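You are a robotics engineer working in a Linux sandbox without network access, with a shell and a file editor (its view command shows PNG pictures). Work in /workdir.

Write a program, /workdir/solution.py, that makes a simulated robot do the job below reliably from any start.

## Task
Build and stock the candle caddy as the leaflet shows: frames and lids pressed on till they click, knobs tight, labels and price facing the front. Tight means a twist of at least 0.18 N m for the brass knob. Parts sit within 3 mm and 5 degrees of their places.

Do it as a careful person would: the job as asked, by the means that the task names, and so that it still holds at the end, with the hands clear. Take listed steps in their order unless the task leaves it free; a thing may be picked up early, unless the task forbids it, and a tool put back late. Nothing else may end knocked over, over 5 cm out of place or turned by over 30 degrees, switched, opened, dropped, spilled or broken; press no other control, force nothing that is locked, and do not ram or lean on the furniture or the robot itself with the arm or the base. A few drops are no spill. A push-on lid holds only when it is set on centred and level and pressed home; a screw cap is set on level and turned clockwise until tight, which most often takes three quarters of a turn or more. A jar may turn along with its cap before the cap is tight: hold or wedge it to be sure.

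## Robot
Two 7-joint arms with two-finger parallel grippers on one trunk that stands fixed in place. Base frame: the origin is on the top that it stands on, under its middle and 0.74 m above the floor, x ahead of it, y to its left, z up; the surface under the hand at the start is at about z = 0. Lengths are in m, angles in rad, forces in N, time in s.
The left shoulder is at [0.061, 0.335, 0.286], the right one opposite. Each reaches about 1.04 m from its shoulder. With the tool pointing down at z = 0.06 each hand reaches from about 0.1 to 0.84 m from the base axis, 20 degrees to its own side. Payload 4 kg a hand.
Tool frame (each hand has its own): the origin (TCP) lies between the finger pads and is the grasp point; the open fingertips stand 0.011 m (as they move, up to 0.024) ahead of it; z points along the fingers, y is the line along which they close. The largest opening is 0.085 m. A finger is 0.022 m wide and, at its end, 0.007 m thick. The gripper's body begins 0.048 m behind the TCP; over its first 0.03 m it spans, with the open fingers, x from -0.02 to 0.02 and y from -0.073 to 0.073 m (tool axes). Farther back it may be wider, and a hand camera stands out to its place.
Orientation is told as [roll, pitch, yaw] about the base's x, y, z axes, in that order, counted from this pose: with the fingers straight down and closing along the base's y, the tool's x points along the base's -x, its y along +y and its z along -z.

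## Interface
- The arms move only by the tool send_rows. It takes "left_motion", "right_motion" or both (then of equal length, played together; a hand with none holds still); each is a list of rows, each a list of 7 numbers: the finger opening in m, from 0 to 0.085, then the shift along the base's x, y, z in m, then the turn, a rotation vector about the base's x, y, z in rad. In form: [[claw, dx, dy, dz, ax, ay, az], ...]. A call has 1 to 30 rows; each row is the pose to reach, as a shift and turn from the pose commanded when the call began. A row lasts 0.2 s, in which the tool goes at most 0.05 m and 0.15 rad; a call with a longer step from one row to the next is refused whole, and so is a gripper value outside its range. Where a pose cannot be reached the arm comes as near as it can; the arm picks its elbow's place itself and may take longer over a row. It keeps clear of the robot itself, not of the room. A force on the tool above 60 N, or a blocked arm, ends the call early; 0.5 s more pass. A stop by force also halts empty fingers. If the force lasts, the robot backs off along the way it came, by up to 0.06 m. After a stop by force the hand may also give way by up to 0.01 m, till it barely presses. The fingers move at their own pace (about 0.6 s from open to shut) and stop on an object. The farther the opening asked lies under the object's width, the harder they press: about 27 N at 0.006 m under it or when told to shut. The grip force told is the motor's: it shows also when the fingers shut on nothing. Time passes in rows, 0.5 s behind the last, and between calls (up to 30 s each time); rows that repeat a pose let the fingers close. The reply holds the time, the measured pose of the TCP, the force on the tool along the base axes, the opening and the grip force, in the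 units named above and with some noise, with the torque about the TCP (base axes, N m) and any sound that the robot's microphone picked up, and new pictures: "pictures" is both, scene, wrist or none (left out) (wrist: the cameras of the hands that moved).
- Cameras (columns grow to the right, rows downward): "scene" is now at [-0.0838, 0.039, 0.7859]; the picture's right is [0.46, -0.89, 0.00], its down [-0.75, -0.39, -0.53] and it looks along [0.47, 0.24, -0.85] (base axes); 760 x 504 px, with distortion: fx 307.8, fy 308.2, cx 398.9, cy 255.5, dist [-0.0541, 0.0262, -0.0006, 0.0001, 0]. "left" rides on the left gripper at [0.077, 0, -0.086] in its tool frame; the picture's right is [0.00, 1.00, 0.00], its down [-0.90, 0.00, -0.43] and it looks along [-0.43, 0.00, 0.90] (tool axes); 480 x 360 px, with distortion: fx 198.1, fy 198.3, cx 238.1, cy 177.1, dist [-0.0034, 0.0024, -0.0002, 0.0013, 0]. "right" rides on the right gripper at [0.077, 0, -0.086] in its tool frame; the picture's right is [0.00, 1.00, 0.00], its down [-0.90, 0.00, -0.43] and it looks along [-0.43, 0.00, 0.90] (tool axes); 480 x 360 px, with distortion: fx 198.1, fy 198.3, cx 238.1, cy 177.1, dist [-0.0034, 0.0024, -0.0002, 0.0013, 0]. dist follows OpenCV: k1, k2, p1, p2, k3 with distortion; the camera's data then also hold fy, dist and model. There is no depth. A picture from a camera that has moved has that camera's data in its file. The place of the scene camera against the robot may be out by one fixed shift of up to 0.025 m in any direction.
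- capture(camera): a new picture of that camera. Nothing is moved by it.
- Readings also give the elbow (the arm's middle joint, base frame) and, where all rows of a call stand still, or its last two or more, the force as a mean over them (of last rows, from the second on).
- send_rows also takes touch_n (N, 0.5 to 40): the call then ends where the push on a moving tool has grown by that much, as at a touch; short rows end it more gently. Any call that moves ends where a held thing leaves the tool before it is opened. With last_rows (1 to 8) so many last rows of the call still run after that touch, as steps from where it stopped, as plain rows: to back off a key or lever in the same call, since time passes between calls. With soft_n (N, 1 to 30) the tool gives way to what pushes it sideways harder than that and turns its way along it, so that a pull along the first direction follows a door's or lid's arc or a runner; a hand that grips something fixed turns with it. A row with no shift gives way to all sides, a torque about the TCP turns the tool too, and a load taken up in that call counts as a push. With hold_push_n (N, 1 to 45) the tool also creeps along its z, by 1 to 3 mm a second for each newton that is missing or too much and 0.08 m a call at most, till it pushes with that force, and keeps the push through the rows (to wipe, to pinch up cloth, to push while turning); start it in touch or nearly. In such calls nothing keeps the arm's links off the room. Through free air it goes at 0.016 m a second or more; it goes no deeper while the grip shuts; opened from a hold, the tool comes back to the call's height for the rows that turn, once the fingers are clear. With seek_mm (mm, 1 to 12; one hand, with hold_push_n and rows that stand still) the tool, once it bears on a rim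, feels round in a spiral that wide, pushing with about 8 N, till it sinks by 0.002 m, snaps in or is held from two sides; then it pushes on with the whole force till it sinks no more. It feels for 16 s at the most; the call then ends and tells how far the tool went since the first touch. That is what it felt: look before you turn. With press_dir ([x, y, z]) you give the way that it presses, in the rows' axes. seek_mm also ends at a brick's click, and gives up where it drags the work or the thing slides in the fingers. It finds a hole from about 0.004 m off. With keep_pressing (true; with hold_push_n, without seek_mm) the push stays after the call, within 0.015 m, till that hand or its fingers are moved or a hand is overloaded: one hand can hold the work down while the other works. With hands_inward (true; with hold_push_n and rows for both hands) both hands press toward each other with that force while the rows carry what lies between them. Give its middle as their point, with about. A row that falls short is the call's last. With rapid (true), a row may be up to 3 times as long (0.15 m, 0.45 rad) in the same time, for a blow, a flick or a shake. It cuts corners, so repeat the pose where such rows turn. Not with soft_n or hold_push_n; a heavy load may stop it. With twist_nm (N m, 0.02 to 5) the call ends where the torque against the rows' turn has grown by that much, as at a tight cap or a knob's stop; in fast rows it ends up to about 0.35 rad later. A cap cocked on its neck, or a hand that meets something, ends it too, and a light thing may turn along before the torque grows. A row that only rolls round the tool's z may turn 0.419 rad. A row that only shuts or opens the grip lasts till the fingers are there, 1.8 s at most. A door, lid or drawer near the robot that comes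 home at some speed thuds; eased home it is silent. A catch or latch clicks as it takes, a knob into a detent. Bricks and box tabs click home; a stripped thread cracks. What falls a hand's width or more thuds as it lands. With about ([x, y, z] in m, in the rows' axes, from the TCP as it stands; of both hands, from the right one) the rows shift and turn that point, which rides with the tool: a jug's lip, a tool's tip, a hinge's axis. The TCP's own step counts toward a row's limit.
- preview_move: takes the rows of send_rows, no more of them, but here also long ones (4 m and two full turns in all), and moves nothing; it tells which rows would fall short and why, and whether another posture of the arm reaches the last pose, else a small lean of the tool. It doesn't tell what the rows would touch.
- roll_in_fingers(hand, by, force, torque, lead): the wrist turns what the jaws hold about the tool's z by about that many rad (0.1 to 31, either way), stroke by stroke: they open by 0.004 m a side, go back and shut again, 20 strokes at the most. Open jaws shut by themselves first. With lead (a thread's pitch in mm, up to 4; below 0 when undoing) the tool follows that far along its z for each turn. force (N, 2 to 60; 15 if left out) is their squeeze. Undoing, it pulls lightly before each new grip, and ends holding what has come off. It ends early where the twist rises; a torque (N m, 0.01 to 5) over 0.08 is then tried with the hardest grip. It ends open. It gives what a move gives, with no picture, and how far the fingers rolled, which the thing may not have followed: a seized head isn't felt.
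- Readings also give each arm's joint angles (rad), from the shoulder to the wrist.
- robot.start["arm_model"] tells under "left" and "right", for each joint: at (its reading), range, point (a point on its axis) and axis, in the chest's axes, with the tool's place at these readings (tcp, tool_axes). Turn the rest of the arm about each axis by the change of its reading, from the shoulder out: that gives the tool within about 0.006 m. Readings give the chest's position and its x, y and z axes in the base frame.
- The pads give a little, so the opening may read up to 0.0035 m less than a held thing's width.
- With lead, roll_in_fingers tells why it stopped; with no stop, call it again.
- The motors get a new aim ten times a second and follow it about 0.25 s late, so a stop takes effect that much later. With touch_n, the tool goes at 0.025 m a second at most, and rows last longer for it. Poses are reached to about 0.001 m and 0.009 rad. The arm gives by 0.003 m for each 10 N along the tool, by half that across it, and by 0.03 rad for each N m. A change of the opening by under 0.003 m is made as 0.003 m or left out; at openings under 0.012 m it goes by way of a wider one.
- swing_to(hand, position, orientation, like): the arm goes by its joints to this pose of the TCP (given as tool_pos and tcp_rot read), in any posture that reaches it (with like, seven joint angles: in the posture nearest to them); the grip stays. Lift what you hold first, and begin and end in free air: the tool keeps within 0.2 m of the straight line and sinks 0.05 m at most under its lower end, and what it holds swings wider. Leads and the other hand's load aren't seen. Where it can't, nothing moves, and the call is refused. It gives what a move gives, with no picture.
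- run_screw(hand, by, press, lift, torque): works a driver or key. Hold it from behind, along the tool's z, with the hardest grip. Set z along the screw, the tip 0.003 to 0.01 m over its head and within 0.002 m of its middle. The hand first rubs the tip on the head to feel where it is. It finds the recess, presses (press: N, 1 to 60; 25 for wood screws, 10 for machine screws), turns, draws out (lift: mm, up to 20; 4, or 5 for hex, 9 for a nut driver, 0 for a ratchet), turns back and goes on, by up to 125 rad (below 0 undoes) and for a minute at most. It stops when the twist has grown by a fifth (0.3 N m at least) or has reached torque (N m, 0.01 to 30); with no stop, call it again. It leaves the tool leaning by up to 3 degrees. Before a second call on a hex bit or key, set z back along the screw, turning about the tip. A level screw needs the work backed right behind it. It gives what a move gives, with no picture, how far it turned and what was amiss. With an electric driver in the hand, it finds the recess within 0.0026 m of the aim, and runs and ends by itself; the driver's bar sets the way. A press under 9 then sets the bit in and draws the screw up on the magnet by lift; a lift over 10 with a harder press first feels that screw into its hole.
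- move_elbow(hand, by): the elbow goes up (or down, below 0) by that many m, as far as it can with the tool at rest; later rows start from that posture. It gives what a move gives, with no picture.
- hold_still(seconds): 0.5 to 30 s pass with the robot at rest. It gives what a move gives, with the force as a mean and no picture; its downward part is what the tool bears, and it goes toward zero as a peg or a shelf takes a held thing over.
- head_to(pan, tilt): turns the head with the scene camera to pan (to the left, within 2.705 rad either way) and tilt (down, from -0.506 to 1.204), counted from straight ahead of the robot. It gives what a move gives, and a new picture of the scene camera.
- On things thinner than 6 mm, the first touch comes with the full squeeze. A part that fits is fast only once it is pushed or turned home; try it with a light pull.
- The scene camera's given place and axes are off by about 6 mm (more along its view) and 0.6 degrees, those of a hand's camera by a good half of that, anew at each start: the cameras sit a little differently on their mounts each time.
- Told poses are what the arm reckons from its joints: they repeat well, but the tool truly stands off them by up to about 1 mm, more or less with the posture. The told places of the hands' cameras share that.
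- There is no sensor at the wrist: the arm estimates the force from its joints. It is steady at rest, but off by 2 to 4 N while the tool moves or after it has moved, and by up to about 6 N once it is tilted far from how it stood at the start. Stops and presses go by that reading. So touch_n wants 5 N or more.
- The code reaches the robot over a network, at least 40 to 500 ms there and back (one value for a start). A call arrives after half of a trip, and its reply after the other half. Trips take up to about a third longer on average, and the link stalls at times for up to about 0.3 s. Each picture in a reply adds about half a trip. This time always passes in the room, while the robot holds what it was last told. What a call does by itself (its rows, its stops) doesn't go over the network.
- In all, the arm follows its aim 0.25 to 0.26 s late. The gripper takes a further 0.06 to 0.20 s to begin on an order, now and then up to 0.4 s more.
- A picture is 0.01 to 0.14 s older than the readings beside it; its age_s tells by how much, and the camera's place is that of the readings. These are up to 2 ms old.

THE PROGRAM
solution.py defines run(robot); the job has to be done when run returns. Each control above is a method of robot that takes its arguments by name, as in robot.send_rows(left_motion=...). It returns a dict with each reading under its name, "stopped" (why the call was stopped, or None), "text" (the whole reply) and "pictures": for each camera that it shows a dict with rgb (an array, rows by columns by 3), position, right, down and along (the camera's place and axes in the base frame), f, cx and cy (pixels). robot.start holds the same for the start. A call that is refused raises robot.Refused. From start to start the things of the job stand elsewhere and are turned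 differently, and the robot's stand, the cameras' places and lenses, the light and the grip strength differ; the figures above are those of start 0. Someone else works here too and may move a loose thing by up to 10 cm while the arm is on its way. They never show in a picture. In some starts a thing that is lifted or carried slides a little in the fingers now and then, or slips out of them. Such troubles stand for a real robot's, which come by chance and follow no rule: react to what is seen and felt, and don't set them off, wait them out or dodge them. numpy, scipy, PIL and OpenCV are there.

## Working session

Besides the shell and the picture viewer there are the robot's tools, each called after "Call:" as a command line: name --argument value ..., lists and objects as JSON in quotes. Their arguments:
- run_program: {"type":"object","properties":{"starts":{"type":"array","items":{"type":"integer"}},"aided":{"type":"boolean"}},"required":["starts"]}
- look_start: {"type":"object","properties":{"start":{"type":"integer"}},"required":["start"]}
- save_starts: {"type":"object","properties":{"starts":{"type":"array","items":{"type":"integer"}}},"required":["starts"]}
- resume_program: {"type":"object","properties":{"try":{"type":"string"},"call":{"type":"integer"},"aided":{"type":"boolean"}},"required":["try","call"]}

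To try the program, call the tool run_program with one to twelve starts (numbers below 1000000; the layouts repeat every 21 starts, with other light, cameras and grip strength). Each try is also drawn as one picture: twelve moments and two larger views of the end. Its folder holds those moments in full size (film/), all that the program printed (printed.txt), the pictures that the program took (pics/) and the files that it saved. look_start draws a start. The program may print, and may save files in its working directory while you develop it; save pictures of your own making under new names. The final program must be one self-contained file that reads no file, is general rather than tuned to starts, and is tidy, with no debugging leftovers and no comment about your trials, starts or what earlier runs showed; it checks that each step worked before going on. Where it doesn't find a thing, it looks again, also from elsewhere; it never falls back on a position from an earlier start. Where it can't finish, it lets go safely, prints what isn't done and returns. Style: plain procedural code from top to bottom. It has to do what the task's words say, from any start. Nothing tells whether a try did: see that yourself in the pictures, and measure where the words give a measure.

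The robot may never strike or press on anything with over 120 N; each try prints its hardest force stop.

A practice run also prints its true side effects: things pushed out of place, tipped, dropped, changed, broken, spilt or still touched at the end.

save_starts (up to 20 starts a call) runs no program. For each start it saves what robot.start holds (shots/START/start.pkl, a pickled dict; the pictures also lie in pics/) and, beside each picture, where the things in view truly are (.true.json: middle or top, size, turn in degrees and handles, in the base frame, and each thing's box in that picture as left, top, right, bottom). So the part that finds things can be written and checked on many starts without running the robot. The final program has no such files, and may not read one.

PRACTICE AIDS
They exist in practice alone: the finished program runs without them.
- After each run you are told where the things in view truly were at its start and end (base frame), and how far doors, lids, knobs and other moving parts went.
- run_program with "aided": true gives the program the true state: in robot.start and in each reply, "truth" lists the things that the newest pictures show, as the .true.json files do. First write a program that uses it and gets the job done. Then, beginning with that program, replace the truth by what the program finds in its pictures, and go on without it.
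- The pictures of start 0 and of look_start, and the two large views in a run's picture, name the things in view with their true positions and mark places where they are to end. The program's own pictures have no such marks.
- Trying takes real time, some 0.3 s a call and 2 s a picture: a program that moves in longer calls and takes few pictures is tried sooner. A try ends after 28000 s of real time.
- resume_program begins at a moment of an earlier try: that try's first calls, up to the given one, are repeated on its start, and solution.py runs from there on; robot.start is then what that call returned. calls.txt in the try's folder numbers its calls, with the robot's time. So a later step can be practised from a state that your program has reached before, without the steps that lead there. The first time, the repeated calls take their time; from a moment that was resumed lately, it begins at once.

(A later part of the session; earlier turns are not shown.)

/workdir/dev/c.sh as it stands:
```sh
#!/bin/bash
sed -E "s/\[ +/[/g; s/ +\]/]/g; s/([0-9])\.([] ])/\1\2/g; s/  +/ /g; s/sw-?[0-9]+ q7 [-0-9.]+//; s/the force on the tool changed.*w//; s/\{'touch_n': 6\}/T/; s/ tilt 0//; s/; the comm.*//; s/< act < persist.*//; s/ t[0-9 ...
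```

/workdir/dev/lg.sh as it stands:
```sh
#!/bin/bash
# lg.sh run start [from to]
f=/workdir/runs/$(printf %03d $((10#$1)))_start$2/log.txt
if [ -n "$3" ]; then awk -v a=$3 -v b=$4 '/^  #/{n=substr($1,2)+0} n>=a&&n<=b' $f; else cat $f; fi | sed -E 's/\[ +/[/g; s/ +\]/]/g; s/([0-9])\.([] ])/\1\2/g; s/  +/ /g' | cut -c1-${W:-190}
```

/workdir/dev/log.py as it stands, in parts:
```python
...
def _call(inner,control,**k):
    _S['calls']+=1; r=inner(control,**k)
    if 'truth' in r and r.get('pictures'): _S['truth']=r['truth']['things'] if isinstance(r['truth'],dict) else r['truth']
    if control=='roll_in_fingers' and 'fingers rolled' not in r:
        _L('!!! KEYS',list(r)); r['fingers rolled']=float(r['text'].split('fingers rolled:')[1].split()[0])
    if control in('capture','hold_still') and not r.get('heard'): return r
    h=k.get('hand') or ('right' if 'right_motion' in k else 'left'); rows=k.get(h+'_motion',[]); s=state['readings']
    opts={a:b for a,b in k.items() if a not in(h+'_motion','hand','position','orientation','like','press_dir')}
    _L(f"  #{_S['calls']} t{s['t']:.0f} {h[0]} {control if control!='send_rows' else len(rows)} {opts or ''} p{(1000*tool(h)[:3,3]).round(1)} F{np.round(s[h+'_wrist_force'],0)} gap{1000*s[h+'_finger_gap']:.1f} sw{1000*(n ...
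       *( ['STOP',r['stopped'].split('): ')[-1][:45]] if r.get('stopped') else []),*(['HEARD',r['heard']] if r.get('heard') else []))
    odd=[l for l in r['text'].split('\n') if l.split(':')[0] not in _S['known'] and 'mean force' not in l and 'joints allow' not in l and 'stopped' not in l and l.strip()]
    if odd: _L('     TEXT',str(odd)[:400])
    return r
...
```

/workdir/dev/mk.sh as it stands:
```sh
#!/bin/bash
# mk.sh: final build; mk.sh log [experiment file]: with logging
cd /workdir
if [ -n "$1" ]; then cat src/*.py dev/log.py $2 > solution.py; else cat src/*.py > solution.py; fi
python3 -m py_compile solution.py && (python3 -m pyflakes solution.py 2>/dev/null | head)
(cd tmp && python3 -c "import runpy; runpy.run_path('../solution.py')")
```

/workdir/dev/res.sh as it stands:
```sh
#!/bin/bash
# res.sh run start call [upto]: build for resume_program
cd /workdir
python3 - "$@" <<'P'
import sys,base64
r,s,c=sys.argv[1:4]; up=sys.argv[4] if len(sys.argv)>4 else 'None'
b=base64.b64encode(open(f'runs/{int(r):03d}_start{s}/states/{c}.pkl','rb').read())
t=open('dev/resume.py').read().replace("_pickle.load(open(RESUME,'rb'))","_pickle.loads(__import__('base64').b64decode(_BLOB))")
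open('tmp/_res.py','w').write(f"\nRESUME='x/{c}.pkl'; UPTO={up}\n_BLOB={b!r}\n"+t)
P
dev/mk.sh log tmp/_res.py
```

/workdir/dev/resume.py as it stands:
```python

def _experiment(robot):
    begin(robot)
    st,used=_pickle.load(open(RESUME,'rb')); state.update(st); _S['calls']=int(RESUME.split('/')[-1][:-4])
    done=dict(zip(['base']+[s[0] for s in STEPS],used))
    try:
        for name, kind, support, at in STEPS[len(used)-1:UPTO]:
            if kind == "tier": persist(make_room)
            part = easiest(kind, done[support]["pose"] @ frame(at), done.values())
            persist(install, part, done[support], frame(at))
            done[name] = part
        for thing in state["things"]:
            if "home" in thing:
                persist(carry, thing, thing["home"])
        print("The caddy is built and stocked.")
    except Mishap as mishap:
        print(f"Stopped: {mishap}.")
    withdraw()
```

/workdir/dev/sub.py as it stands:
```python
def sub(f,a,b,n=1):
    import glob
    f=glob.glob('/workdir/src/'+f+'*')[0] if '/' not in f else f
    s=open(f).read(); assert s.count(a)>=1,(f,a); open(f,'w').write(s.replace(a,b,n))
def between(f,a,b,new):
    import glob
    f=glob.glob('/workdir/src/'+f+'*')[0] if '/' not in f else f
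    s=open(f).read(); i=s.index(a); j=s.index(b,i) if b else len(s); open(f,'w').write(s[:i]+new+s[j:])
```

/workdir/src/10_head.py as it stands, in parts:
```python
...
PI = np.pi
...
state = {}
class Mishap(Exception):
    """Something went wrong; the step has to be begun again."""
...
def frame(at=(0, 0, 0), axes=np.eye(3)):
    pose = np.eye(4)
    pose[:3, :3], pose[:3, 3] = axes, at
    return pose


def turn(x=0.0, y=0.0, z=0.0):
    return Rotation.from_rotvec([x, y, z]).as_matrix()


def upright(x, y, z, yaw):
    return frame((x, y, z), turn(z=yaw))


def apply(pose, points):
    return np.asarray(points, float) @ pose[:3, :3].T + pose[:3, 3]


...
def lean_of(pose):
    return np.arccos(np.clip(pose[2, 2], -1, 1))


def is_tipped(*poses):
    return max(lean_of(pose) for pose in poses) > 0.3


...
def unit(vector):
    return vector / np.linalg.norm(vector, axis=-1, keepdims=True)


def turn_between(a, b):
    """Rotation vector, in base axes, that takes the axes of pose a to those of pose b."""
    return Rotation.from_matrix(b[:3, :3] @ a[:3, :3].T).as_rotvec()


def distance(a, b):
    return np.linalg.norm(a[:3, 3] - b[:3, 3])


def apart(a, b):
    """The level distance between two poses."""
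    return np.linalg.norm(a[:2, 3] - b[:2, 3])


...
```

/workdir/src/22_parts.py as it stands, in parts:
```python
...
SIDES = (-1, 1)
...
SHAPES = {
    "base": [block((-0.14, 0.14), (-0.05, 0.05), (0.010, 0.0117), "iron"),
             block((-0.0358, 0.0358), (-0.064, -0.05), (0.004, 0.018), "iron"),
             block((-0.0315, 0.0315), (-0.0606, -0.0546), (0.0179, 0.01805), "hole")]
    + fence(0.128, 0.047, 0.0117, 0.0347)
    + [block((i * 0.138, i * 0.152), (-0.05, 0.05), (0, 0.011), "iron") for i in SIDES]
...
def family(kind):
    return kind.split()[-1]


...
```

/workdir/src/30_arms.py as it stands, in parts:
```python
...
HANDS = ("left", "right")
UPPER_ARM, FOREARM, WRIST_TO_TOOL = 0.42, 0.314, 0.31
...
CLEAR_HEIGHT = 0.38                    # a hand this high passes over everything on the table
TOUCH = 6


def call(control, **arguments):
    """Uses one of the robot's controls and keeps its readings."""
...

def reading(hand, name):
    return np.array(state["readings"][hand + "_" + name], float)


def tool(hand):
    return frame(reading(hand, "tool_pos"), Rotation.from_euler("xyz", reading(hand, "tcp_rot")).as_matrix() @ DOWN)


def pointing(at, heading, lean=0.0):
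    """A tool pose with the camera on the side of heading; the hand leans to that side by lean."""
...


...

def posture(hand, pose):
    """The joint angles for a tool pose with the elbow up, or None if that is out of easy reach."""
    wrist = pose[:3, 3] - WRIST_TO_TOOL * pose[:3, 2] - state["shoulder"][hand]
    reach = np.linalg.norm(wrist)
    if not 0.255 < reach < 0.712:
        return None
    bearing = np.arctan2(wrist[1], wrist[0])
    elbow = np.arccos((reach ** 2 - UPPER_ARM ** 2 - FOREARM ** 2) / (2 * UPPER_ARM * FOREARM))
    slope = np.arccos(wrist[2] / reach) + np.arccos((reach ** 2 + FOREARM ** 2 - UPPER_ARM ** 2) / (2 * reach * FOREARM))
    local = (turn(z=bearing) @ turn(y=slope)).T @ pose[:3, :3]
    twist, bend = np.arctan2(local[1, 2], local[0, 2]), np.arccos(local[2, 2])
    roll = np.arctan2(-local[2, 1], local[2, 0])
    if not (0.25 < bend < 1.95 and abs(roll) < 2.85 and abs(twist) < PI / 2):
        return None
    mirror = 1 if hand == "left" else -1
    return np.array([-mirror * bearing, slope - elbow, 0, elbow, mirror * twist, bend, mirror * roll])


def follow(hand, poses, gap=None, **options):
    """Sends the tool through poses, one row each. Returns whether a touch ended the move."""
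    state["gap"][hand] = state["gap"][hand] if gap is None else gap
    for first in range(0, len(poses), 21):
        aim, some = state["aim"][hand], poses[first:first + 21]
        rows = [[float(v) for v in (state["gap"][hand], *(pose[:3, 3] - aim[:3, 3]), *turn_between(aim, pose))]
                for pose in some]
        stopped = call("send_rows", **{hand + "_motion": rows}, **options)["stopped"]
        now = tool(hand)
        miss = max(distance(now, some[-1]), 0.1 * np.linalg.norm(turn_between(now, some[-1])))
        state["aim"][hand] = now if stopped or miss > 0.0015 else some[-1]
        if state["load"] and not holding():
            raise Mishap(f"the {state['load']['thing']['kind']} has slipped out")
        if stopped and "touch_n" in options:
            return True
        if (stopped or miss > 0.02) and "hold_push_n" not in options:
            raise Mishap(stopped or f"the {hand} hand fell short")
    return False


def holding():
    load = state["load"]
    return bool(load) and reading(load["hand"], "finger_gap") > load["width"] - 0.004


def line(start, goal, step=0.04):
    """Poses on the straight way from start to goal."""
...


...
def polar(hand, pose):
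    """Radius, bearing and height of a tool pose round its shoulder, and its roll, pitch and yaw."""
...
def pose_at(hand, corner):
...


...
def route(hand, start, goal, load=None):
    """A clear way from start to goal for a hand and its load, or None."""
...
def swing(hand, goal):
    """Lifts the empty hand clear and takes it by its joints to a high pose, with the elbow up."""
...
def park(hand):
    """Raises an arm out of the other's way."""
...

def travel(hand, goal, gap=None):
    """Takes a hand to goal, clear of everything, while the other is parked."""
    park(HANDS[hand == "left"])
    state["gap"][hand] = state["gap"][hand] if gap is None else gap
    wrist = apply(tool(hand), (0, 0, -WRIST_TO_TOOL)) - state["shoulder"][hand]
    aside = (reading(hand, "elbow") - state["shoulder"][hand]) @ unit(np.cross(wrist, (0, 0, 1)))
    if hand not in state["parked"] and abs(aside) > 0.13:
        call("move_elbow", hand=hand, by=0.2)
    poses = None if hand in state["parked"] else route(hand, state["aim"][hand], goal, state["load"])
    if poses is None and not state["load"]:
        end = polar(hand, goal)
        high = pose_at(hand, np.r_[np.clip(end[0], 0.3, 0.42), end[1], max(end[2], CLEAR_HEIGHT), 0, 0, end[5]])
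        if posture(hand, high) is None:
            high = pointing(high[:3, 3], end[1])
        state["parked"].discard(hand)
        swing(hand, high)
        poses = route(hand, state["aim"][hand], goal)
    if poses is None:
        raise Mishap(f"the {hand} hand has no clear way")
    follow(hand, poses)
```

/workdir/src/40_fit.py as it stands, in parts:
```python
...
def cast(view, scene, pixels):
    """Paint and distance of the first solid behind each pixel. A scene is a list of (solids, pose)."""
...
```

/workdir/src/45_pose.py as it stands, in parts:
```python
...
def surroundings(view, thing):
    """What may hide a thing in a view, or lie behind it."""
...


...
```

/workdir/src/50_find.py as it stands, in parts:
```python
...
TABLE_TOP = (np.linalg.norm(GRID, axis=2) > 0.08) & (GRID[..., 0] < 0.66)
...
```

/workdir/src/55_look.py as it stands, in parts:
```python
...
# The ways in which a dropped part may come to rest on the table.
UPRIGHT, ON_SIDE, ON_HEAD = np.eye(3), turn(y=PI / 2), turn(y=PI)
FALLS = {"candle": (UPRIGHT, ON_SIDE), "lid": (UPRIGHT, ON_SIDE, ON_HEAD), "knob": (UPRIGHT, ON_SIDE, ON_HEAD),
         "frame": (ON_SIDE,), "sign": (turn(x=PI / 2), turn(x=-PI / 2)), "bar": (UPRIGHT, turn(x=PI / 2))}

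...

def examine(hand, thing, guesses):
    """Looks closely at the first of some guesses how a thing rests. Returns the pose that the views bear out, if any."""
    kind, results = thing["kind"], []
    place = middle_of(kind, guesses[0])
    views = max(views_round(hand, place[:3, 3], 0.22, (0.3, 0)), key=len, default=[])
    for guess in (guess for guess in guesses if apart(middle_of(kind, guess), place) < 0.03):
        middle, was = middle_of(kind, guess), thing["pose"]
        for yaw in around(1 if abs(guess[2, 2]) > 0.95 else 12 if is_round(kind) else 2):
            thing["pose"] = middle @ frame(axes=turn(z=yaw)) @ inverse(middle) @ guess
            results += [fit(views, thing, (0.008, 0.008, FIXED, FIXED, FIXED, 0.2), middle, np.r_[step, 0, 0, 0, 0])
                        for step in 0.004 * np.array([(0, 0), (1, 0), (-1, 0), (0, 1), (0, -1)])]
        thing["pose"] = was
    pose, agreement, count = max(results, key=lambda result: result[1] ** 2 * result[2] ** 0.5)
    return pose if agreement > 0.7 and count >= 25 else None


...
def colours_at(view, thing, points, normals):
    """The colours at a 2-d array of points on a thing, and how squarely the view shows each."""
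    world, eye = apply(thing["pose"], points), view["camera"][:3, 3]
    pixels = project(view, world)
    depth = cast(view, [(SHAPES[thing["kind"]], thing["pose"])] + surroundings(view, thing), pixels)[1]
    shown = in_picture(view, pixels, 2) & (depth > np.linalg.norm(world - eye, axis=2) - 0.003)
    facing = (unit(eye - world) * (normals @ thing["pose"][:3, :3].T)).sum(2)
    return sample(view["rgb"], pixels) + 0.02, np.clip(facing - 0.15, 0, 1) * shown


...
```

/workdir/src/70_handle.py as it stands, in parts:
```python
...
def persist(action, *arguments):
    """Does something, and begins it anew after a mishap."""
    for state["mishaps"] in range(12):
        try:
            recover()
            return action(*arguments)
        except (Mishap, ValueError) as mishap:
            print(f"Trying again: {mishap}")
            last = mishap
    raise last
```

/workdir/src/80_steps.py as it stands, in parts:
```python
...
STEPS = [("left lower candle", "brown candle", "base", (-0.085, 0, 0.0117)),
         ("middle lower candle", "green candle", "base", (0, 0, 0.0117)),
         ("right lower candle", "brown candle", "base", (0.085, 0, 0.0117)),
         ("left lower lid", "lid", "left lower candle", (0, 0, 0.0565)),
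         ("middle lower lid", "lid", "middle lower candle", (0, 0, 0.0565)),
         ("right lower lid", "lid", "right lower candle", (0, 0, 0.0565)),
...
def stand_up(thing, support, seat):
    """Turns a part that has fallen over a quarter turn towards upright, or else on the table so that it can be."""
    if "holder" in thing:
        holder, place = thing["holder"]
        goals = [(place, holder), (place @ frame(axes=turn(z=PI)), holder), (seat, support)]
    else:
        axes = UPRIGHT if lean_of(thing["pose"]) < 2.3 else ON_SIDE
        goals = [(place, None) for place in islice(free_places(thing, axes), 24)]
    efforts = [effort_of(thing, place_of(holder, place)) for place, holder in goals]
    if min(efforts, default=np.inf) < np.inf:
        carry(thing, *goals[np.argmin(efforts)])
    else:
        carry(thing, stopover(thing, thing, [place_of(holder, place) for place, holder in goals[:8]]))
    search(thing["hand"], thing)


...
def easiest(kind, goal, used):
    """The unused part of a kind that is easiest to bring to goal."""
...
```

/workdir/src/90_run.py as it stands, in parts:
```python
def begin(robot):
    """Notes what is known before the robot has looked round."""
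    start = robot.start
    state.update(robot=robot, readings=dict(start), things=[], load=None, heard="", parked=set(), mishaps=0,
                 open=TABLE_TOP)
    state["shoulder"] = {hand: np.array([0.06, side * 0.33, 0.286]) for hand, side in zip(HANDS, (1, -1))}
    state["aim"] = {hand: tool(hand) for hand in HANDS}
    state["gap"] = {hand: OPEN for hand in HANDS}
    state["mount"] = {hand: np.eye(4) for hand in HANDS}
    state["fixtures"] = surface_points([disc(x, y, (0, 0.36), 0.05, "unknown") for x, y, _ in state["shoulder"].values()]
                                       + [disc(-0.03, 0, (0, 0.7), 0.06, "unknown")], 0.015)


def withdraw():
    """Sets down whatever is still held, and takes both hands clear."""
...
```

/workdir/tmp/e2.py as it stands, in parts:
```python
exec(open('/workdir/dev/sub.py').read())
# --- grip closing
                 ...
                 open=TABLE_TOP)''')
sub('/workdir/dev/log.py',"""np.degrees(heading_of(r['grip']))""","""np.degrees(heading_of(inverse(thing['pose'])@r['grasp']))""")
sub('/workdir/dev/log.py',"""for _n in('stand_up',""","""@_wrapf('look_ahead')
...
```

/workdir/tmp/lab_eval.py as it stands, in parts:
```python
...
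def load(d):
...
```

View /workdir/tmp/a.png

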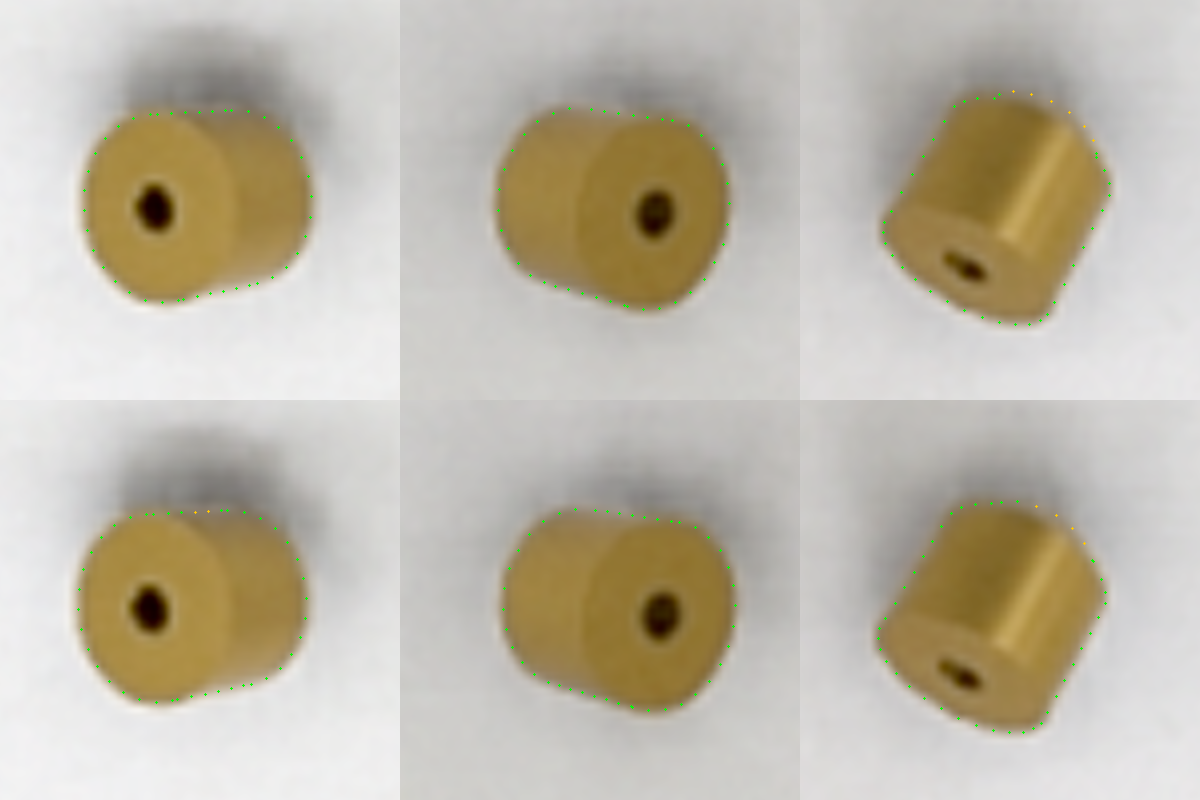

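```bash
cd /workdir && W=330 dev/lg.sh 27 13 580 590 | tail -8; echo; grep -n "MISHAP" runs/027_start16/log.txt | grep -v nowhere | cut -c1-150 | head -8;  grep -h TEXT runs/027_start*/log.txt | sed -E 's/[0-9.]+/N/g' | cut -c1-220 | sort | uniq -c | sort -rn | head -20
```

```text
 #586 t1066 l 7 p[380.3 59.9 400.1] F[1 1 -2] gap0.0 sw-94 q7 -0.29
 #589 t1068 l 6 p[309.1 -7.1 400.9] F[1 1 -1] gap0.0 sw-125 q7 -0.39
 TEXT ['left hand out of reach, approached as far as the arm can: row 3 (row 3: joint 1 at its end (1 is at the shoulder); short by 0.018 m and 0.052 rad)']
!!! MISHAP ('the left hand fell short',) call 589 follow < travel < overviews < search < recover < persist < run
 - search
 #590 t1073 l 19 p[382.4 531 308.3] F[0 1 -1] gap0.0 sw-229 q7 0.53
 fit@592 green candle NONE q0.00 n0 x17 moved [0 0 0] [0 0 0] at [334.9 577.6 0] ERR 36.9 57.6 9.0 yaw 86.6 tilt 90
 - examine green candle 2 [316.9 539.2 23.4] [132 90 0]

94:!!! MISHAP ('the brown candle has slipped out',) call 85 follow < glide < rise < fetch < take_up < bring < install < act < persist < run
97:!!! MISHAP ('the brown candle has slipped out',) call 86 follow < travel < put_back < recover < persist < run
321:!!! MISHAP ('the left hand fell short',) call 441 follow < travel < views_round < examine < search < recover < persist < run
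343:!!! MISHAP ('the left hand fell short',) call 467 follow < travel < views_round < examine < search < recover < persist < run
349:!!! MISHAP ('the left hand fell short',) call 469 follow < travel < views_round < search < recover < persist < run
355:!!! MISHAP ('the left hand fell short',) call 471 follow < travel < views_round < search < recover < persist < run
361:!!! MISHAP ('the left hand fell short',) call 473 follow < travel < views_round < search < recover < persist < run
367:!!! MISHAP ('the left hand fell short',) call 475 follow < travel < views_round < search < recover < persist < run
    152      TEXT ['stops so far: N, the hardest at N N']
     78      TEXT ['left hand out of reach, approached as far as the arm can: row N']
     75      TEXT ['fingers rolled: N', 'strokes: N']
     13      TEXT ['right hand out of reach, approached as far as the arm can: row N (row N: the arm would meet the other arm; short by N m and N rad)']
     12      TEXT ['right hand out of reach, approached as far as the arm can: row N']
      9      TEXT ['left hand out of reach, approached as far as the arm can: row N', 'stops so far: N, the hardest at N N']
      7      TEXT ['left hand out of reach, approached as far as the arm can: row N (row N: joint N at its end (N is at the shoulder); short by N m and N rad)']
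      4      TEXT ['left hand out of reach, approached as far as the arm can: row N (row N: joint N, N at its end (N is at the shoulder); short by N m and N rad)']
      1      TEXT ['fingers rolled: -N', 'strokes: N']
```

```bash
cd /workdir && W=260 dev/lg.sh 27 16 425 471 | grep -v "fit@" | tail -22; python3 - <<'E'
import pickle,numpy as np
s=pickle.load(open('/workdir/shots/0/start.pkl','rb'))
for h in('left','right'):
    m=s['arm_model'][h]
    print(h,[ (np.round(j['range'],2).tolist() if j['range'] is not None else None) for j in (m['joints'] if 'joints' in m else m)])
E
grep -h -B1 "TEXT.*row [0-9]*'\]" runs/027_start{8,9,14}/log.txt | grep -v '^--' | cut -c1-150 | head -24
```

```text
 #456 t1034 l 21 p[501.6 478.9 309.2] F[-1 -0 2] gap0.0 sw-97 q7 -0.87
 #457 t1035 l 1 p[502.1 480.2 308.8] F[-2 -2 3] gap0.0 sw-103 q7 -0.77
 - examine brown candle 3 [687.2 200 23.4] [-180 90 0]
 #460 t1041 l 13 p[680.1 224 140.4] F[-1 1 2] gap0.0 sw-70 q7 -1.06
 #463 t1047 l 17 p[624.4 212.7 139.6] F[-2 -0 2] gap0.0 sw-50 q7 -3.08
 #466 t1053 l 21 p[565.4 208.1 139.8] F[0 1 2] gap0.0 sw-155 q7 -1.09
 #467 t1058 l 17 p[614.2 184.1 139.3] F[-1 -1 1] gap0.0 sw-170 q7 0.25
 TEXT ['left hand out of reach, approached as far as the arm can: row 16 (row 16: joint 1 at its end (1 is at the shoulder); short by 0.02 m and 0.0 rad)']
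!!! MISHAP ('the left hand fell short',) call 467 follow < travel < views_round < examine < search < recover < persist < run
 - search
 #468 t1059 l move_elbow {'by': 0.2} p[614.3 184.1 140] F[-1 -0 1] gap0.0 sw-166 q7 0.26
 TEXT ['left hand out of reach, approached as far as the arm can: row 1']
 #469 t1060 l 12 p[614.5 185.5 150.6] F[-2 -0 2] gap0.0 sw-163 q7 0.27
 TEXT ['left hand out of reach, approached as far as the arm can: row 1 (row 1: joint 1 at its end (1 is at the shoulder); short by 0.023 m and 0.0 rad)']
!!! MISHAP ('the left hand fell short',) call 469 follow < travel < views_round < search < recover < persist < run
 - search
 #470 t1061 l move_elbow {'by': 0.2} p[614.6 185.5 150.7] F[-2 -0 2] gap0.0 sw-163 q7 0.27
 TEXT ['left hand out of reach, approached as far as the arm can: row 1']
 #471 t1062 l 11 p[613.2 186.9 169.8] F[-0 -0 2] gap0.0 sw-166 q7 0.26
 TEXT ['left hand out of reach, approached as far as the arm can: row 1 (row 1: joint 1, 6 at its end (1 is at the shoulder); short by 0.02 m and 0.0 rad)']
!!! MISHAP ('the left hand fell short',) call 471 follow < travel < views_round < search < recover < persist < run
 - search
  #36 t71 r move_elbow {'by': 0.2} p[367.6 178.9 145.4] F[-1. -2. -1.] gap85.2 sw50 q7 1.25
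     TEXT ['right hand out of reach, approached as far as the arm can: row 1']
  #58 t124 l move_elbow {'by': 0.2} p[385.4 189.5 144.3] F[ 0. -1. -1.] gap85.2 sw-48 q7 0.08
     TEXT ['left hand out of reach, approached as far as the arm can: row 1']
  #68 t141 l move_elbow {'by': 0.2} p[393.6 245.4 145.5] F[ 1. -1. -0.] gap85.2 sw-41 q7 2.66
     TEXT ['left hand out of reach, approached as far as the arm can: row 1']
  #76 t157 l move_elbow {'by': 0.2} p[443.5 505.5 145.6] F[ 1. -0. -1.] gap85.2 sw54 q7 -0.69
     TEXT ['left hand out of reach, approached as far as the arm can: row 1']
  #45 t79 r move_elbow {'by': 0.2} p[385.6 176.7 145.1] F[ 1.  1. -2.] gap85.1 sw27 q7 1.36
     TEXT ['right hand out of reach, approached as far as the arm can: row 1']
  #70 t140 l move_elbow {'by': 0.2} p[400.1 182.8 143.9] F[ 0.  0. -0.] gap85.1 sw-62 q7 0.05
     TEXT ['left hand out of reach, approached as far as the arm can: row 1']
  #80 t156 l move_elbow {'by': 0.2} p[407.7 238.2 145.2] F[-0. -0. -0.] gap85.1 sw-62 q7 2.57
     TEXT ['left hand out of reach, approached as far as the arm can: row 1']
  #35 t69 r move_elbow {'by': 0.2} p[358.  221.5 146.5] F[3. 0. 1.] gap85.1 sw17 q7 1.92
     TEXT ['right hand out of reach, approached as far as the arm can: row 1']
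  #57 t122 l move_elbow {'by': 0.2} p[351.  201.5 143.6] F[-0. -2. -1.] gap85.1 sw-74 q7 -0.03
     TEXT ['left hand out of reach, approached as far as the arm can: row 1']
  #67 t145 l move_elbow {'by': 0.2} p[359.5 257.2 144.6] F[ 0. -1. -0.] gap85.1 sw-33 q7 2.70
     TEXT ['left hand out of reach, approached as far as the arm can: row 1']
  #75 t160 l move_elbow {'by': 0.2} p[395.9 513.8 144.1] F[ 0. -1.  0.] gap85.1 sw42 q7 -0.64
     TEXT ['left hand out of reach, approached as far as the arm can: row 1']
  #466 t1258 l move_elbow {'by': 0.2} p[530.8 688.5 151.2] F[-0. -0.  0.] gap41.1 sw63 q7 -2.07
     TEXT ['left hand out of reach, approached as far as the arm can: row 1']Traceback (most recent call last):
  File "<stdin>", line 5, in <module>
TypeError: string indices must be integers, not 'str'
```

```bash
cd /workdir && python3 - <<'E'
import pickle,numpy as np
s=pickle.load(open('/workdir/shots/0/start.pkl','rb'))
m=s['arm_model']['left']; print(m.keys())
for k,v in m.items(): print(k,str(v)[:200])
print(s['arm_model']['right'].get('range'))
E
head -3 runs/027_start16/calls.txt | cut -c1-300; ls runs/027_start16; sed -n 1,40p dev/kin.py
```

```text
dict_keys(['at', 'range', 'point', 'axis', 'slides', 'tcp', 'tool_axes'])
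at [0.15237, 0.27559, 0.60545, 1.74289, -0.1679, 1.17722, -2.64243]
range [[-3.05433, 3.05433], [-2.19911, 2.19911], [-3.05433, 3.05433], [0.03491, 2.53073], [-3.05433, 3.05433], [-2.04204, 2.04204], [-3.05433, 3.05433]]
point [[0.06, 0.33, -0.1283], [0.0608, 0.3353, 0.0], [0.1184, 0.3329, 0.2025], [0.1776, 0.3185, 0.4039], [0.349, 0.4052, 0.3227], [0.4348, 0.4519, 0.2819], [0.4346, 0.4517, 0.1144]]
axis [[0.0, 0.0, -1.0], [0.1517, 0.9884, 0.0], [0.2689, -0.0413, 0.9623], [-0.4166, 0.8958, 0.1548], [0.8096, 0.443, -0.3851], [-0.4798, 0.8774, 0.0005], [-0.0018, -0.0004, -1.0]]
slides [False, False, False, False, False, False, False]
tcp [0.4343, 0.4517, -0.0276]
tool_axes [[-1.0, -0.0013, 0.0018], [-0.0013, 1.0, -0.0004], [-0.0018, -0.0004, -1.0]]
[[-3.05433, 3.05433], [-2.19911, 2.19911], [-3.05433, 3.05433], [0.03491, 2.53073], [-3.05433, 3.05433], [-2.04204, 2.04204], [-3.05433, 3.05433]]
1 2.2 s send_rows
2 9.9 s swing_to
3 14.6 s send_rows
calls.txt
film
film.png
log.txt
pics
printed.txt
solution.py
states
views.pkl
import numpy as np
from scipy.spatial.transform import Rotation as Rot
R0=np.diag([-1.,1.,-1.])
def fk(model,q,chest=(0,0,0.2858)):
    R=np.eye(3); t=np.zeros(3); pts=[]; axs=[]
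    for p,a,at,qi in zip(model['point'],model['axis'],model['at'],q):
        p=np.array(p);a=np.array(a);a=a/np.linalg.norm(a)
        pts.append(R@p+t+chest); axs.append(R@a)
        Ri=Rot.from_rotvec(a*(qi-at)).as_matrix()
        t=R@(p-Ri@p)+t; R=R@Ri
    return R@np.array(model['tcp'])+t+chest, R@np.array(model['tool_axes']).T, np.array(pts), np.array(axs)
def ik(model,p,Rt,q0,it=100):
    q=np.array(q0,float); lo,hi=np.array(model['range']).T
    for i in range(it):
        x,R,pts,axs=fk(model,q)
        e=np.r_[p-x,0.3*Rot.from_matrix(Rt@R.T).as_rotvec()]
        if np.linalg.norm(e)<1e-4: return q,0
        J=np.vstack([np.cross(axs,x-pts).T,0.3*axs.T])
        dq=J.T@np.linalg.solve(J@J.T+1e-4*np.eye(6),e)
        dq*=min(1,0.3/np.abs(dq).max())
        q=np.clip(q+dq,lo,hi)
    return q,np.linalg.norm(e)
def rpy(r,p,y): return Rot.from_euler('xyz',[r,p,y]).as_matrix()@R0
```

```bash
cd /workdir && cat > tmp/ed1.py <<'E'
exec(open('dev/sub.py').read())
sub('30','''    if not 0.255 < reach < 0.712:
        return None
''','''    if not 0.255 < reach < 0.712 or barred(hand, pose):
        return None
''')
sub('30','''def posture(hand, pose):''','''def barred(hand, pose):
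    """Whether a pose brings wrist or camera too near the other arm, or lies where the hand has been held up."""
    points = apply(pose, [(0, 0, -0.08), (0, 0, -WRIST_TO_TOOL), (0.07, 0, -0.1)]) - state["shoulder"][other_hand(hand)]
    return (np.hypot(points[:, 0], points[:, 1]) < (0.135, 0.135, 0.11)).any() or any(
        hand == which and distance(pose, stop) < 0.03 and np.linalg.norm(turn_between(pose, stop)) < 0.15
        for which, stop in state["stops"])


def cramped(hand):
    """Whether an arm has wound its shoulder towards the end of its range."""
    return np.abs(reading(hand, "joint angles")[[0, 2]]).max() > 2.4


def posture(hand, pose):''')
sub('30','''def reading(hand, name):''','''def other_hand(hand):
    return HANDS[hand == "left"]


def reading(hand, name):''')
between('30','def follow(hand','def holding','''def play(hand, poses, **options):
    """Sends the tool through poses, one row each. Returns why it stopped, if it did, and by how far it fell short."""
    aim = state["aim"][hand]
    rows = [[float(v) for v in (state["gap"][hand], *(pose[:3, 3] - aim[:3, 3]), *turn_between(aim, pose))]
            for pose in poses]
    stopped = call("send_rows", **{hand + "_motion": rows}, **options)["stopped"]
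    now = tool(hand)
    state["aim"][hand] = now if stopped or difference(now, poses[-1]) > 0.0015 else poses[-1]
    return stopped, difference(now, poses[-1])


def back_out(hand, poses):
    """Takes a hand that has been held up among some poses a little way back through them, and bars that place."""
    reached = int(np.argmin([difference(tool(hand), pose) for pose in poses]))
    if not cramped(hand):
        state["stops"].append((hand, poses[min(reached + 1, len(poses) - 1)]))
    way = poses[max(0, reached - 5):max(1, reached)][::-1]
    play(hand, (line(tool(hand), way[0]) + way[1:])[:ROWS])


def follow(hand, poses, gap=None, **options):
    """Moves the tool through poses. Returns whether a touch ended the move."""
    state["gap"][hand], start = state["gap"][hand] if gap is None else gap, state["aim"][hand]
    for first in range(0, len(poses), ROWS):
        stopped, miss = play(hand, poses[first:first + ROWS], **options)
        if state["load"] and not holding():
            raise Mishap(f"the {state['load']['thing']['kind']} has slipped out")
        if stopped and "touch_n" in options:
            return True
        if (stopped or miss > 0.02) and "hold_push_n" not in options:
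            back_out(hand, [start] + poses[:first + ROWS])
            raise Mishap(stopped or f"the {hand} hand fell short")
    return False


''')
sub('30','TOUCH = 6\n','TOUCH = 6\nROWS = 21                              # in one call\n')
sub('10','def apart(a, b):','''def difference(a, b):
    """The distance between two poses, or their turn as the way of a point 0.1 m out, whichever is more."""
    return max(distance(a, b), 0.1 * np.linalg.norm(turn_between(a, b)))


def apart(a, b):''')
between('30','def travel(hand',None,'''def travel(hand, goal, gap=None):
    """Takes a hand to goal, clear of everything, while the other is parked."""
    park(other_hand(hand))
    state["gap"][hand] = state["gap"][hand] if gap is None else gap
    wrist = apply(tool(hand), (0, 0, -WRIST_TO_TOOL)) - state["shoulder"][hand]
    aside = (reading(hand, "elbow") - state["shoulder"][hand]) @ unit(np.cross(wrist, (0, 0, 1)))
    if hand not in state["parked"] and abs(aside) > 0.13:
        call("move_elbow", hand=hand, by=0.2)
    afresh = hand in state["parked"] or (cramped(hand) and not state["load"])
    poses = None if afresh else route(hand, state["aim"][hand], goal, state["load"])
    if poses is None and not state["load"]:
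        end = polar(hand, goal)
        high = pose_at(hand, np.r_[np.clip(end[0], 0.3, 0.42), end[1], max(end[2], CLEAR_HEIGHT), 0, 0, end[5]])
        if posture(hand, high) is None:
            high = pointing(high[:3, 3], end[1])
        state["parked"].discard(hand)
        swing(hand, high)
        poses = route(hand, state["aim"][hand], goal)
    if poses is None:
        raise Mishap(f"the {hand} hand has no clear way")
    follow(hand, poses)
''')
sub('90','open=TABLE_TOP)','stops=[], open=TABLE_TOP)')
sub('70','''    for state["mishaps"] in range(12):''','''    state["stops"] = []
    for state["mishaps"] in range(12):''')
sub('55','''UPRIGHT, ON_SIDE, ON_HEAD = np.eye(3), turn(y=PI / 2), turn(y=PI)
FALLS = {"candle": (UPRIGHT, ON_SIDE), "lid": (UPRIGHT, ON_SIDE, ON_HEAD), "knob": (UPRIGHT, ON_SIDE, ON_HEAD),
         "frame": (ON_SIDE,), "sign": (turn(x=PI / 2), turn(x=-PI / 2)), "bar": (UPRIGHT, turn(x=PI / 2))}''',
'''UPRIGHT, ON_SIDE, ON_BEVEL, ON_HEAD = np.eye(3), turn(y=PI / 2), turn(y=2.34), turn(y=PI)
FALLS = {"candle": (UPRIGHT, ON_SIDE), "lid": (UPRIGHT, ON_SIDE, ON_HEAD), "frame": (ON_SIDE,),
         "knob": (UPRIGHT, ON_SIDE, ON_BEVEL, ON_HEAD), "sign": (turn(x=PI / 2), turn(x=-PI / 2)),
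         "bar": (UPRIGHT, turn(x=PI / 2))}''')
sub('55','''    return pose if agreement > 0.7 and count >= 25 else None
''','''    if family(kind) == "candle" and is_tipped(pose):       # gloss and shade blur its outline
        return mouth_on_top(views, dict(thing, pose=pose)) if agreement > 0.4 and count >= 50 else None
    return pose if agreement > 0.7 and count >= 25 else None
''')
sub('55','''def examine(hand''','''def mouth_on_top(views, candle):
    """The pose of a lying candle, turned so that its top is the end that the views show dark."""
    x, y = np.meshgrid(*[np.linspace(-0.013, 0.013, 7)] * 2)
    darker = 0
    for view, side in product(views, SIDES):
        colours, weights = colours_at(view, candle, np.dstack([x, y, 0 * x + 0.031 * (1 + side)]), np.array([0, 0, side]))
        darker += side * (weights * (0.26 - colours.mean(2))).sum()
    return candle["pose"] if darker > 0 else candle["pose"] @ frame((0, 0, 0.062), turn(x=PI))


def examine(hand''')
sub('55','''    depth = cast(view, [(SHAPES[thing["kind"]], thing["pose"])] + surroundings(view, thing), pixels)[1]''','''    depth = cast(view, [(SHAPES[thing["kind"]], thing["pose"])] + surroundings(view, thing), pixels)[1]''')
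sub('80','lean_of(thing["pose"]) < 2.3','lean_of(thing["pose"]) < 2')
sub('dev/log.py',"q7 {s[h+'_joint angles'][6]:.2f}\"","q7 {s[h+'_joint angles'][6]:.2f} J{s[h+'_joint angles'][0]:.1f},{s[h+'_joint angles'][2]:.1f}\"")
sub('dev/resume.py',"    done=dict(","    state['aim']={h:tool(h) for h in HANDS}; lost=LOST\n    done=dict(")
sub('dev/resume.py',"            persist(install,","            if lost: part['lost']=True; part['pose']=upright(*tool('left')[:2,3],0,0); lost=False\n            persist(install,")
sub('dev/res.sh',"UPTO={up}","UPTO={up}; LOST={len(sys.argv)>5}")
E
python3 tmp/ed1.py; grep -n "known\b" src/*.py | head -20; for s in 11 13 16 17; do ls runs/027_start$s/states | sort -n | tr '\n' ' '; echo; done; dev/lg.sh 27 17 465 476 | dev/c.sh
```

```text
src/20_solids.py:3:# Colours as shares of the table's colour. Nothing is measured against "unknown".
src/20_solids.py:8:          "unknown": (0.0, 0.0, 0.0)}
src/22_parts.py:15:            disc(0, 0, (0, 0.0612), 0.0236, "unknown", bore=0.0233)]
src/22_parts.py:50:            disc(0, 0, (0, 0.007), 0.019, "unknown")],
src/22_parts.py:75:    solids = [disc(0, 0, (-0.15, -0.078), 0.04, "unknown"), disc(0, 0, (-0.35, -0.14), 0.047, "unknown"),
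src/22_parts.py:76:              block((-0.02, 0.02), (-0.064 - gap / 9, 0.064 + gap / 9), (-0.1, -0.048), "unknown"),
src/22_parts.py:77:              block((0.03, 0.1), (-0.05, 0.05), (-0.14, -0.09), "unknown")]
src/22_parts.py:79:        solids += [block((-0.011, 0.011), (side * inner, side * (inner + 0.008)), (tip - 0.02, tip), "unknown"),
src/22_parts.py:80:                   block((-0.012, 0.012), (side * inner, side * (inner + 0.015)), (tip - 0.04, tip - 0.018), "unknown"),
src/22_parts.py:81:                   block((-0.02, 0.02), (side * (inner - 0.004), side * (inner + 0.03)), (-0.05, tip - 0.038), "unknown")]
src/22_parts.py:100:    return block(*zip(points.min(0), points.max(0)), "unknown")
src/40_fit.py:146:    clean &= np.where(width > 0, paint[:, 0] == paint[:, -1], True) & (paint != PAINT_INDEX["unknown"]).all(1)
src/45_pose.py:2:FIXED = 1e-5                           # the spread of what is known
src/45_pose.py:34:    """A thing's shape as far as it is known, with its label and with the parts that are fast in it."""
src/50_find.py:20:    """For each pixel the odds of each tint, and whether the gripper and the things known in the view leave it free."""
src/50_find.py:30:        free = np.isinf(cast(view, [(hand_solids(view["gap"]), view["tool"])] + view.get("known", []), pixels)[1])
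src/50_find.py:95:def spot(views, kind, known):
src/50_find.py:96:    """The upright sightings of a kind that none of the known things explains, the best first."""
src/50_find.py:98:             if score > LOOKS[family(kind)][2] and not taken(pose, known) and colour_fits(views, kind, pose)]
src/55_look.py:170:    known = [other for other in state["things"] if not rests_on(other, thing)]
66.pkl 93.pkl 113.pkl 
66.pkl 159.pkl 
67.pkl 
67.pkl 93.pkl 115.pkl 140.pkl 164.pkl 192.pkl 218.pkl 236.pkl 254.pkl 292.pkl 316.pkl 346.pkl 373.pkl 409.pkl 431.pkl 464.pkl 
 #465 l 21 p[575.6 516.8 97.4] F[-1 -0 0] gap42.0 
 fit@467 knob q0.92 n44 x17 moved [-0.1 -0.5 0] [-0 -0 0] at [575.3 515.8 0] ERR -1.7 -0.2 0.0 yaw 0.0
 plan knob [0.575 0.516] left e0.04 head -45 lean 0.0 0.1s
 #468 l 5 T p[574.8 516.4 27.4] F[-4 1 -1] gap42.0 
 #469 l 1 p[574.7 516.4 27.5] F[-4 1 -1] gap26.1 
 fit@471 knob q0.94 n32 x1 moved [-0.3 -0.2 0] [-0 -0 0] at [575.1 515.6 0] ERR -1.9 -0.4 0.0 yaw 0.0
 #472 l 4 p[575.1 516.1 93.4] F[-1 -0 -1] gap0.0  STOP the held thing left the tool
!!! MISHAP ('the knob has slipped out',) call 472 follow < glide < rise < fetch < take_up < bring < install 
 #473 l 3 p[574.4 516.1 143.5] F[-2 1 -2] gap0.0 
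 - search
 #474 l 7 p[622.5 468.8 308.9] F[-0 1 1] gap0.0 
 fit@476 knob NONE q0.00 n0 x17 moved [0 0 0] [0 0 0] at [575.1 515.6 0] ERR 2.1 46.6 6.0 yaw 0.0 tilt 134
 - examine knob 3 [576 468 0] [0 0 0]
```

```bash
cd /workdir && cat > dev/res.sh <<'E'
#!/bin/bash
# res.sh run:start:statecall[:resumecall[:upto[:lost]]] ... : build for resume_program (spec chosen by robot time)
cd /workdir
python3 - "$@" <<'P'
import sys,base64
S=[]
for spec in sys.argv[1:]:
    r,s,c,rc,up,lost=(spec.split(':')+['']*3)[:6]; rc=rc or c
    d=f'runs/{int(r):03d}_start{s}'
    t=[float(l.split()[1]) for l in open(d+'/calls.txt') if l.split()[0]==rc][0]
    S.append((t,int(rc),int(up) if up else None,bool(lost),base64.b64encode(open(f'{d}/states/{c}.pkl','rb').read())))
open('tmp/_res.py','w').write(f"\n_SPECS={S!r}\n"+open('dev/resume.py').read())
P
dev/mk.sh log tmp/_res.py
E
cat > dev/resume.py <<'E'

def _experiment(robot):
    begin(robot)
    _,_S['calls'],UPTO,lost,blob=min(_SPECS,key=lambda s:abs(s[0]-robot.start['t']))
    st,used=_pickle.loads(__import__('base64').b64decode(blob)); state.update(st)
    if lost: state['aim']={h:tool(h) for h in HANDS}; state['gap']={h:float(reading(h,'finger_gap')) for h in HANDS}
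    done=dict(zip(['base']+[s[0] for s in STEPS],used))
    try:
        for name, kind, support, at in STEPS[len(used)-1:UPTO]:
            if kind == "tier": persist(make_room)
            if lost:
                part=min((t for t in state['things'] if t['kind']==kind and not t.get('placed')),key=lambda t:apart(t['pose'],tool('left'))); part['lost']=True; lost=False
            else: part = easiest(kind, done[support]["pose"] @ frame(at), done.values())
            persist(install, part, done[support], frame(at))
            done[name] = part
        for thing in state["things"]:
            if "home" in thing:
                persist(carry, thing, thing["home"])
        print("The caddy is built and stocked.")
    except Mishap as mishap:
        print(f"Stopped: {mishap}.")
    withdraw()
E
dev/res.sh 27:11:113:131:3:1 27:13:159:177:2:1 27:16:67:87:1:1 27:17:464:473:16:1; ls runs | tail -3
```

```text
027_start8
027_start9
028_start10
```

Call:
resume_program --try "027_start16" --call 87 --aided true

```text
start 16: the program ran to its end; ended at 348 s after 67 calls; force stops 0; side effects: none; picture: runs/029_start16/film.png
truly, at the start (base frame, m): caddy base middle [0.433, 0.224, 0.018], turned 82.0 degrees; upper tier middle [0.577, 0.223, 0.014], turned 95.0 degrees; wooden handle bar middle [0.248, 0.312, 0.008], turned 93.0 degrees; small brown candle middle [0.455, 0.434, 0.031], turned 126.0 degrees; small green candle middle [0.445, 0.536, 0.031], turned 57.0 degrees; small brown candle middle [0.457, 0.694, 0.031], turned 100.0 degrees; small green candle middle [0.325, 0.465, 0.031], turned 70.0 degrees; small brown candle middle [0.38, 0.639, 0.031], turned 73.0 degrees; chalk price sign middle [0.561, 0.624, 0.023], turned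 72.0 degrees; end frame middle [0.287, -0.088, 0.131], turned 130.0 degrees; brass knob middle [0.528, 0.513, 0.012], turned 111.0 degrees; end frame middle [0.23, -0.019, 0.131], turned 130.0 degrees; brass knob middle [0.584, 0.455, 0.012], turned -16.0 degrees; small candle lid middle [0.575, 0.014, 0.009], turned 78.0 degrees; small candle lid middle [0.562, -0.063, 0.009], turned 104.0 degrees; small candle lid middle [0.539, -0.173, 0.009], turned 100.0 degrees
truly, at the end (base frame, m): caddy base middle [0.433, 0.224, 0.018], turned 82.0 degrees; upper tier middle [0.577, 0.223, 0.014], turned 95.0 degrees; wooden handle bar middle [0.248, 0.312, 0.008], turned 93.0 degrees; small brown candle middle [0.415, 0.142, 0.043], turned 80.0 degrees; small green candle middle [0.445, 0.536, 0.031], turned 57.0 degrees; small brown candle middle [0.457, 0.694, 0.031], turned 100.0 degrees; small green candle middle [0.325, 0.465, 0.031], turned 70.0 degrees; small brown candle middle [0.38, 0.639, 0.031], turned 73.0 degrees; chalk price sign middle [0.561, 0.624, 0.023], turned 72.0 degrees; end frame middle [0.287, -0.088, 0.131], turned 130.0 degrees; brass knob middle [0.528, 0.513, 0.012], turned 111.0 degrees; end frame middle [0.23, -0.019, 0.131], turned 130.0 degrees; brass knob middle [0.584, 0.455, 0.012], turned -16.0 degrees; small candle lid middle [0.575, 0.014, 0.009], turned 78.0 degrees; small candle lid middle [0.562, -0.063, 0.009], turned 104.0 degrees; small candle lid middle [0.539, -0.173, 0.009], turned 100.0 degrees
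solution.py:1768: UserWarning: Gimbal lock detected. Setting third angle to zero since it is not possible to uniquely determine all angles.
  inner=_G[name]; _G[name]=lambda *a,**k: f(inner,*a,**k)
The caddy is built and stocked.
```

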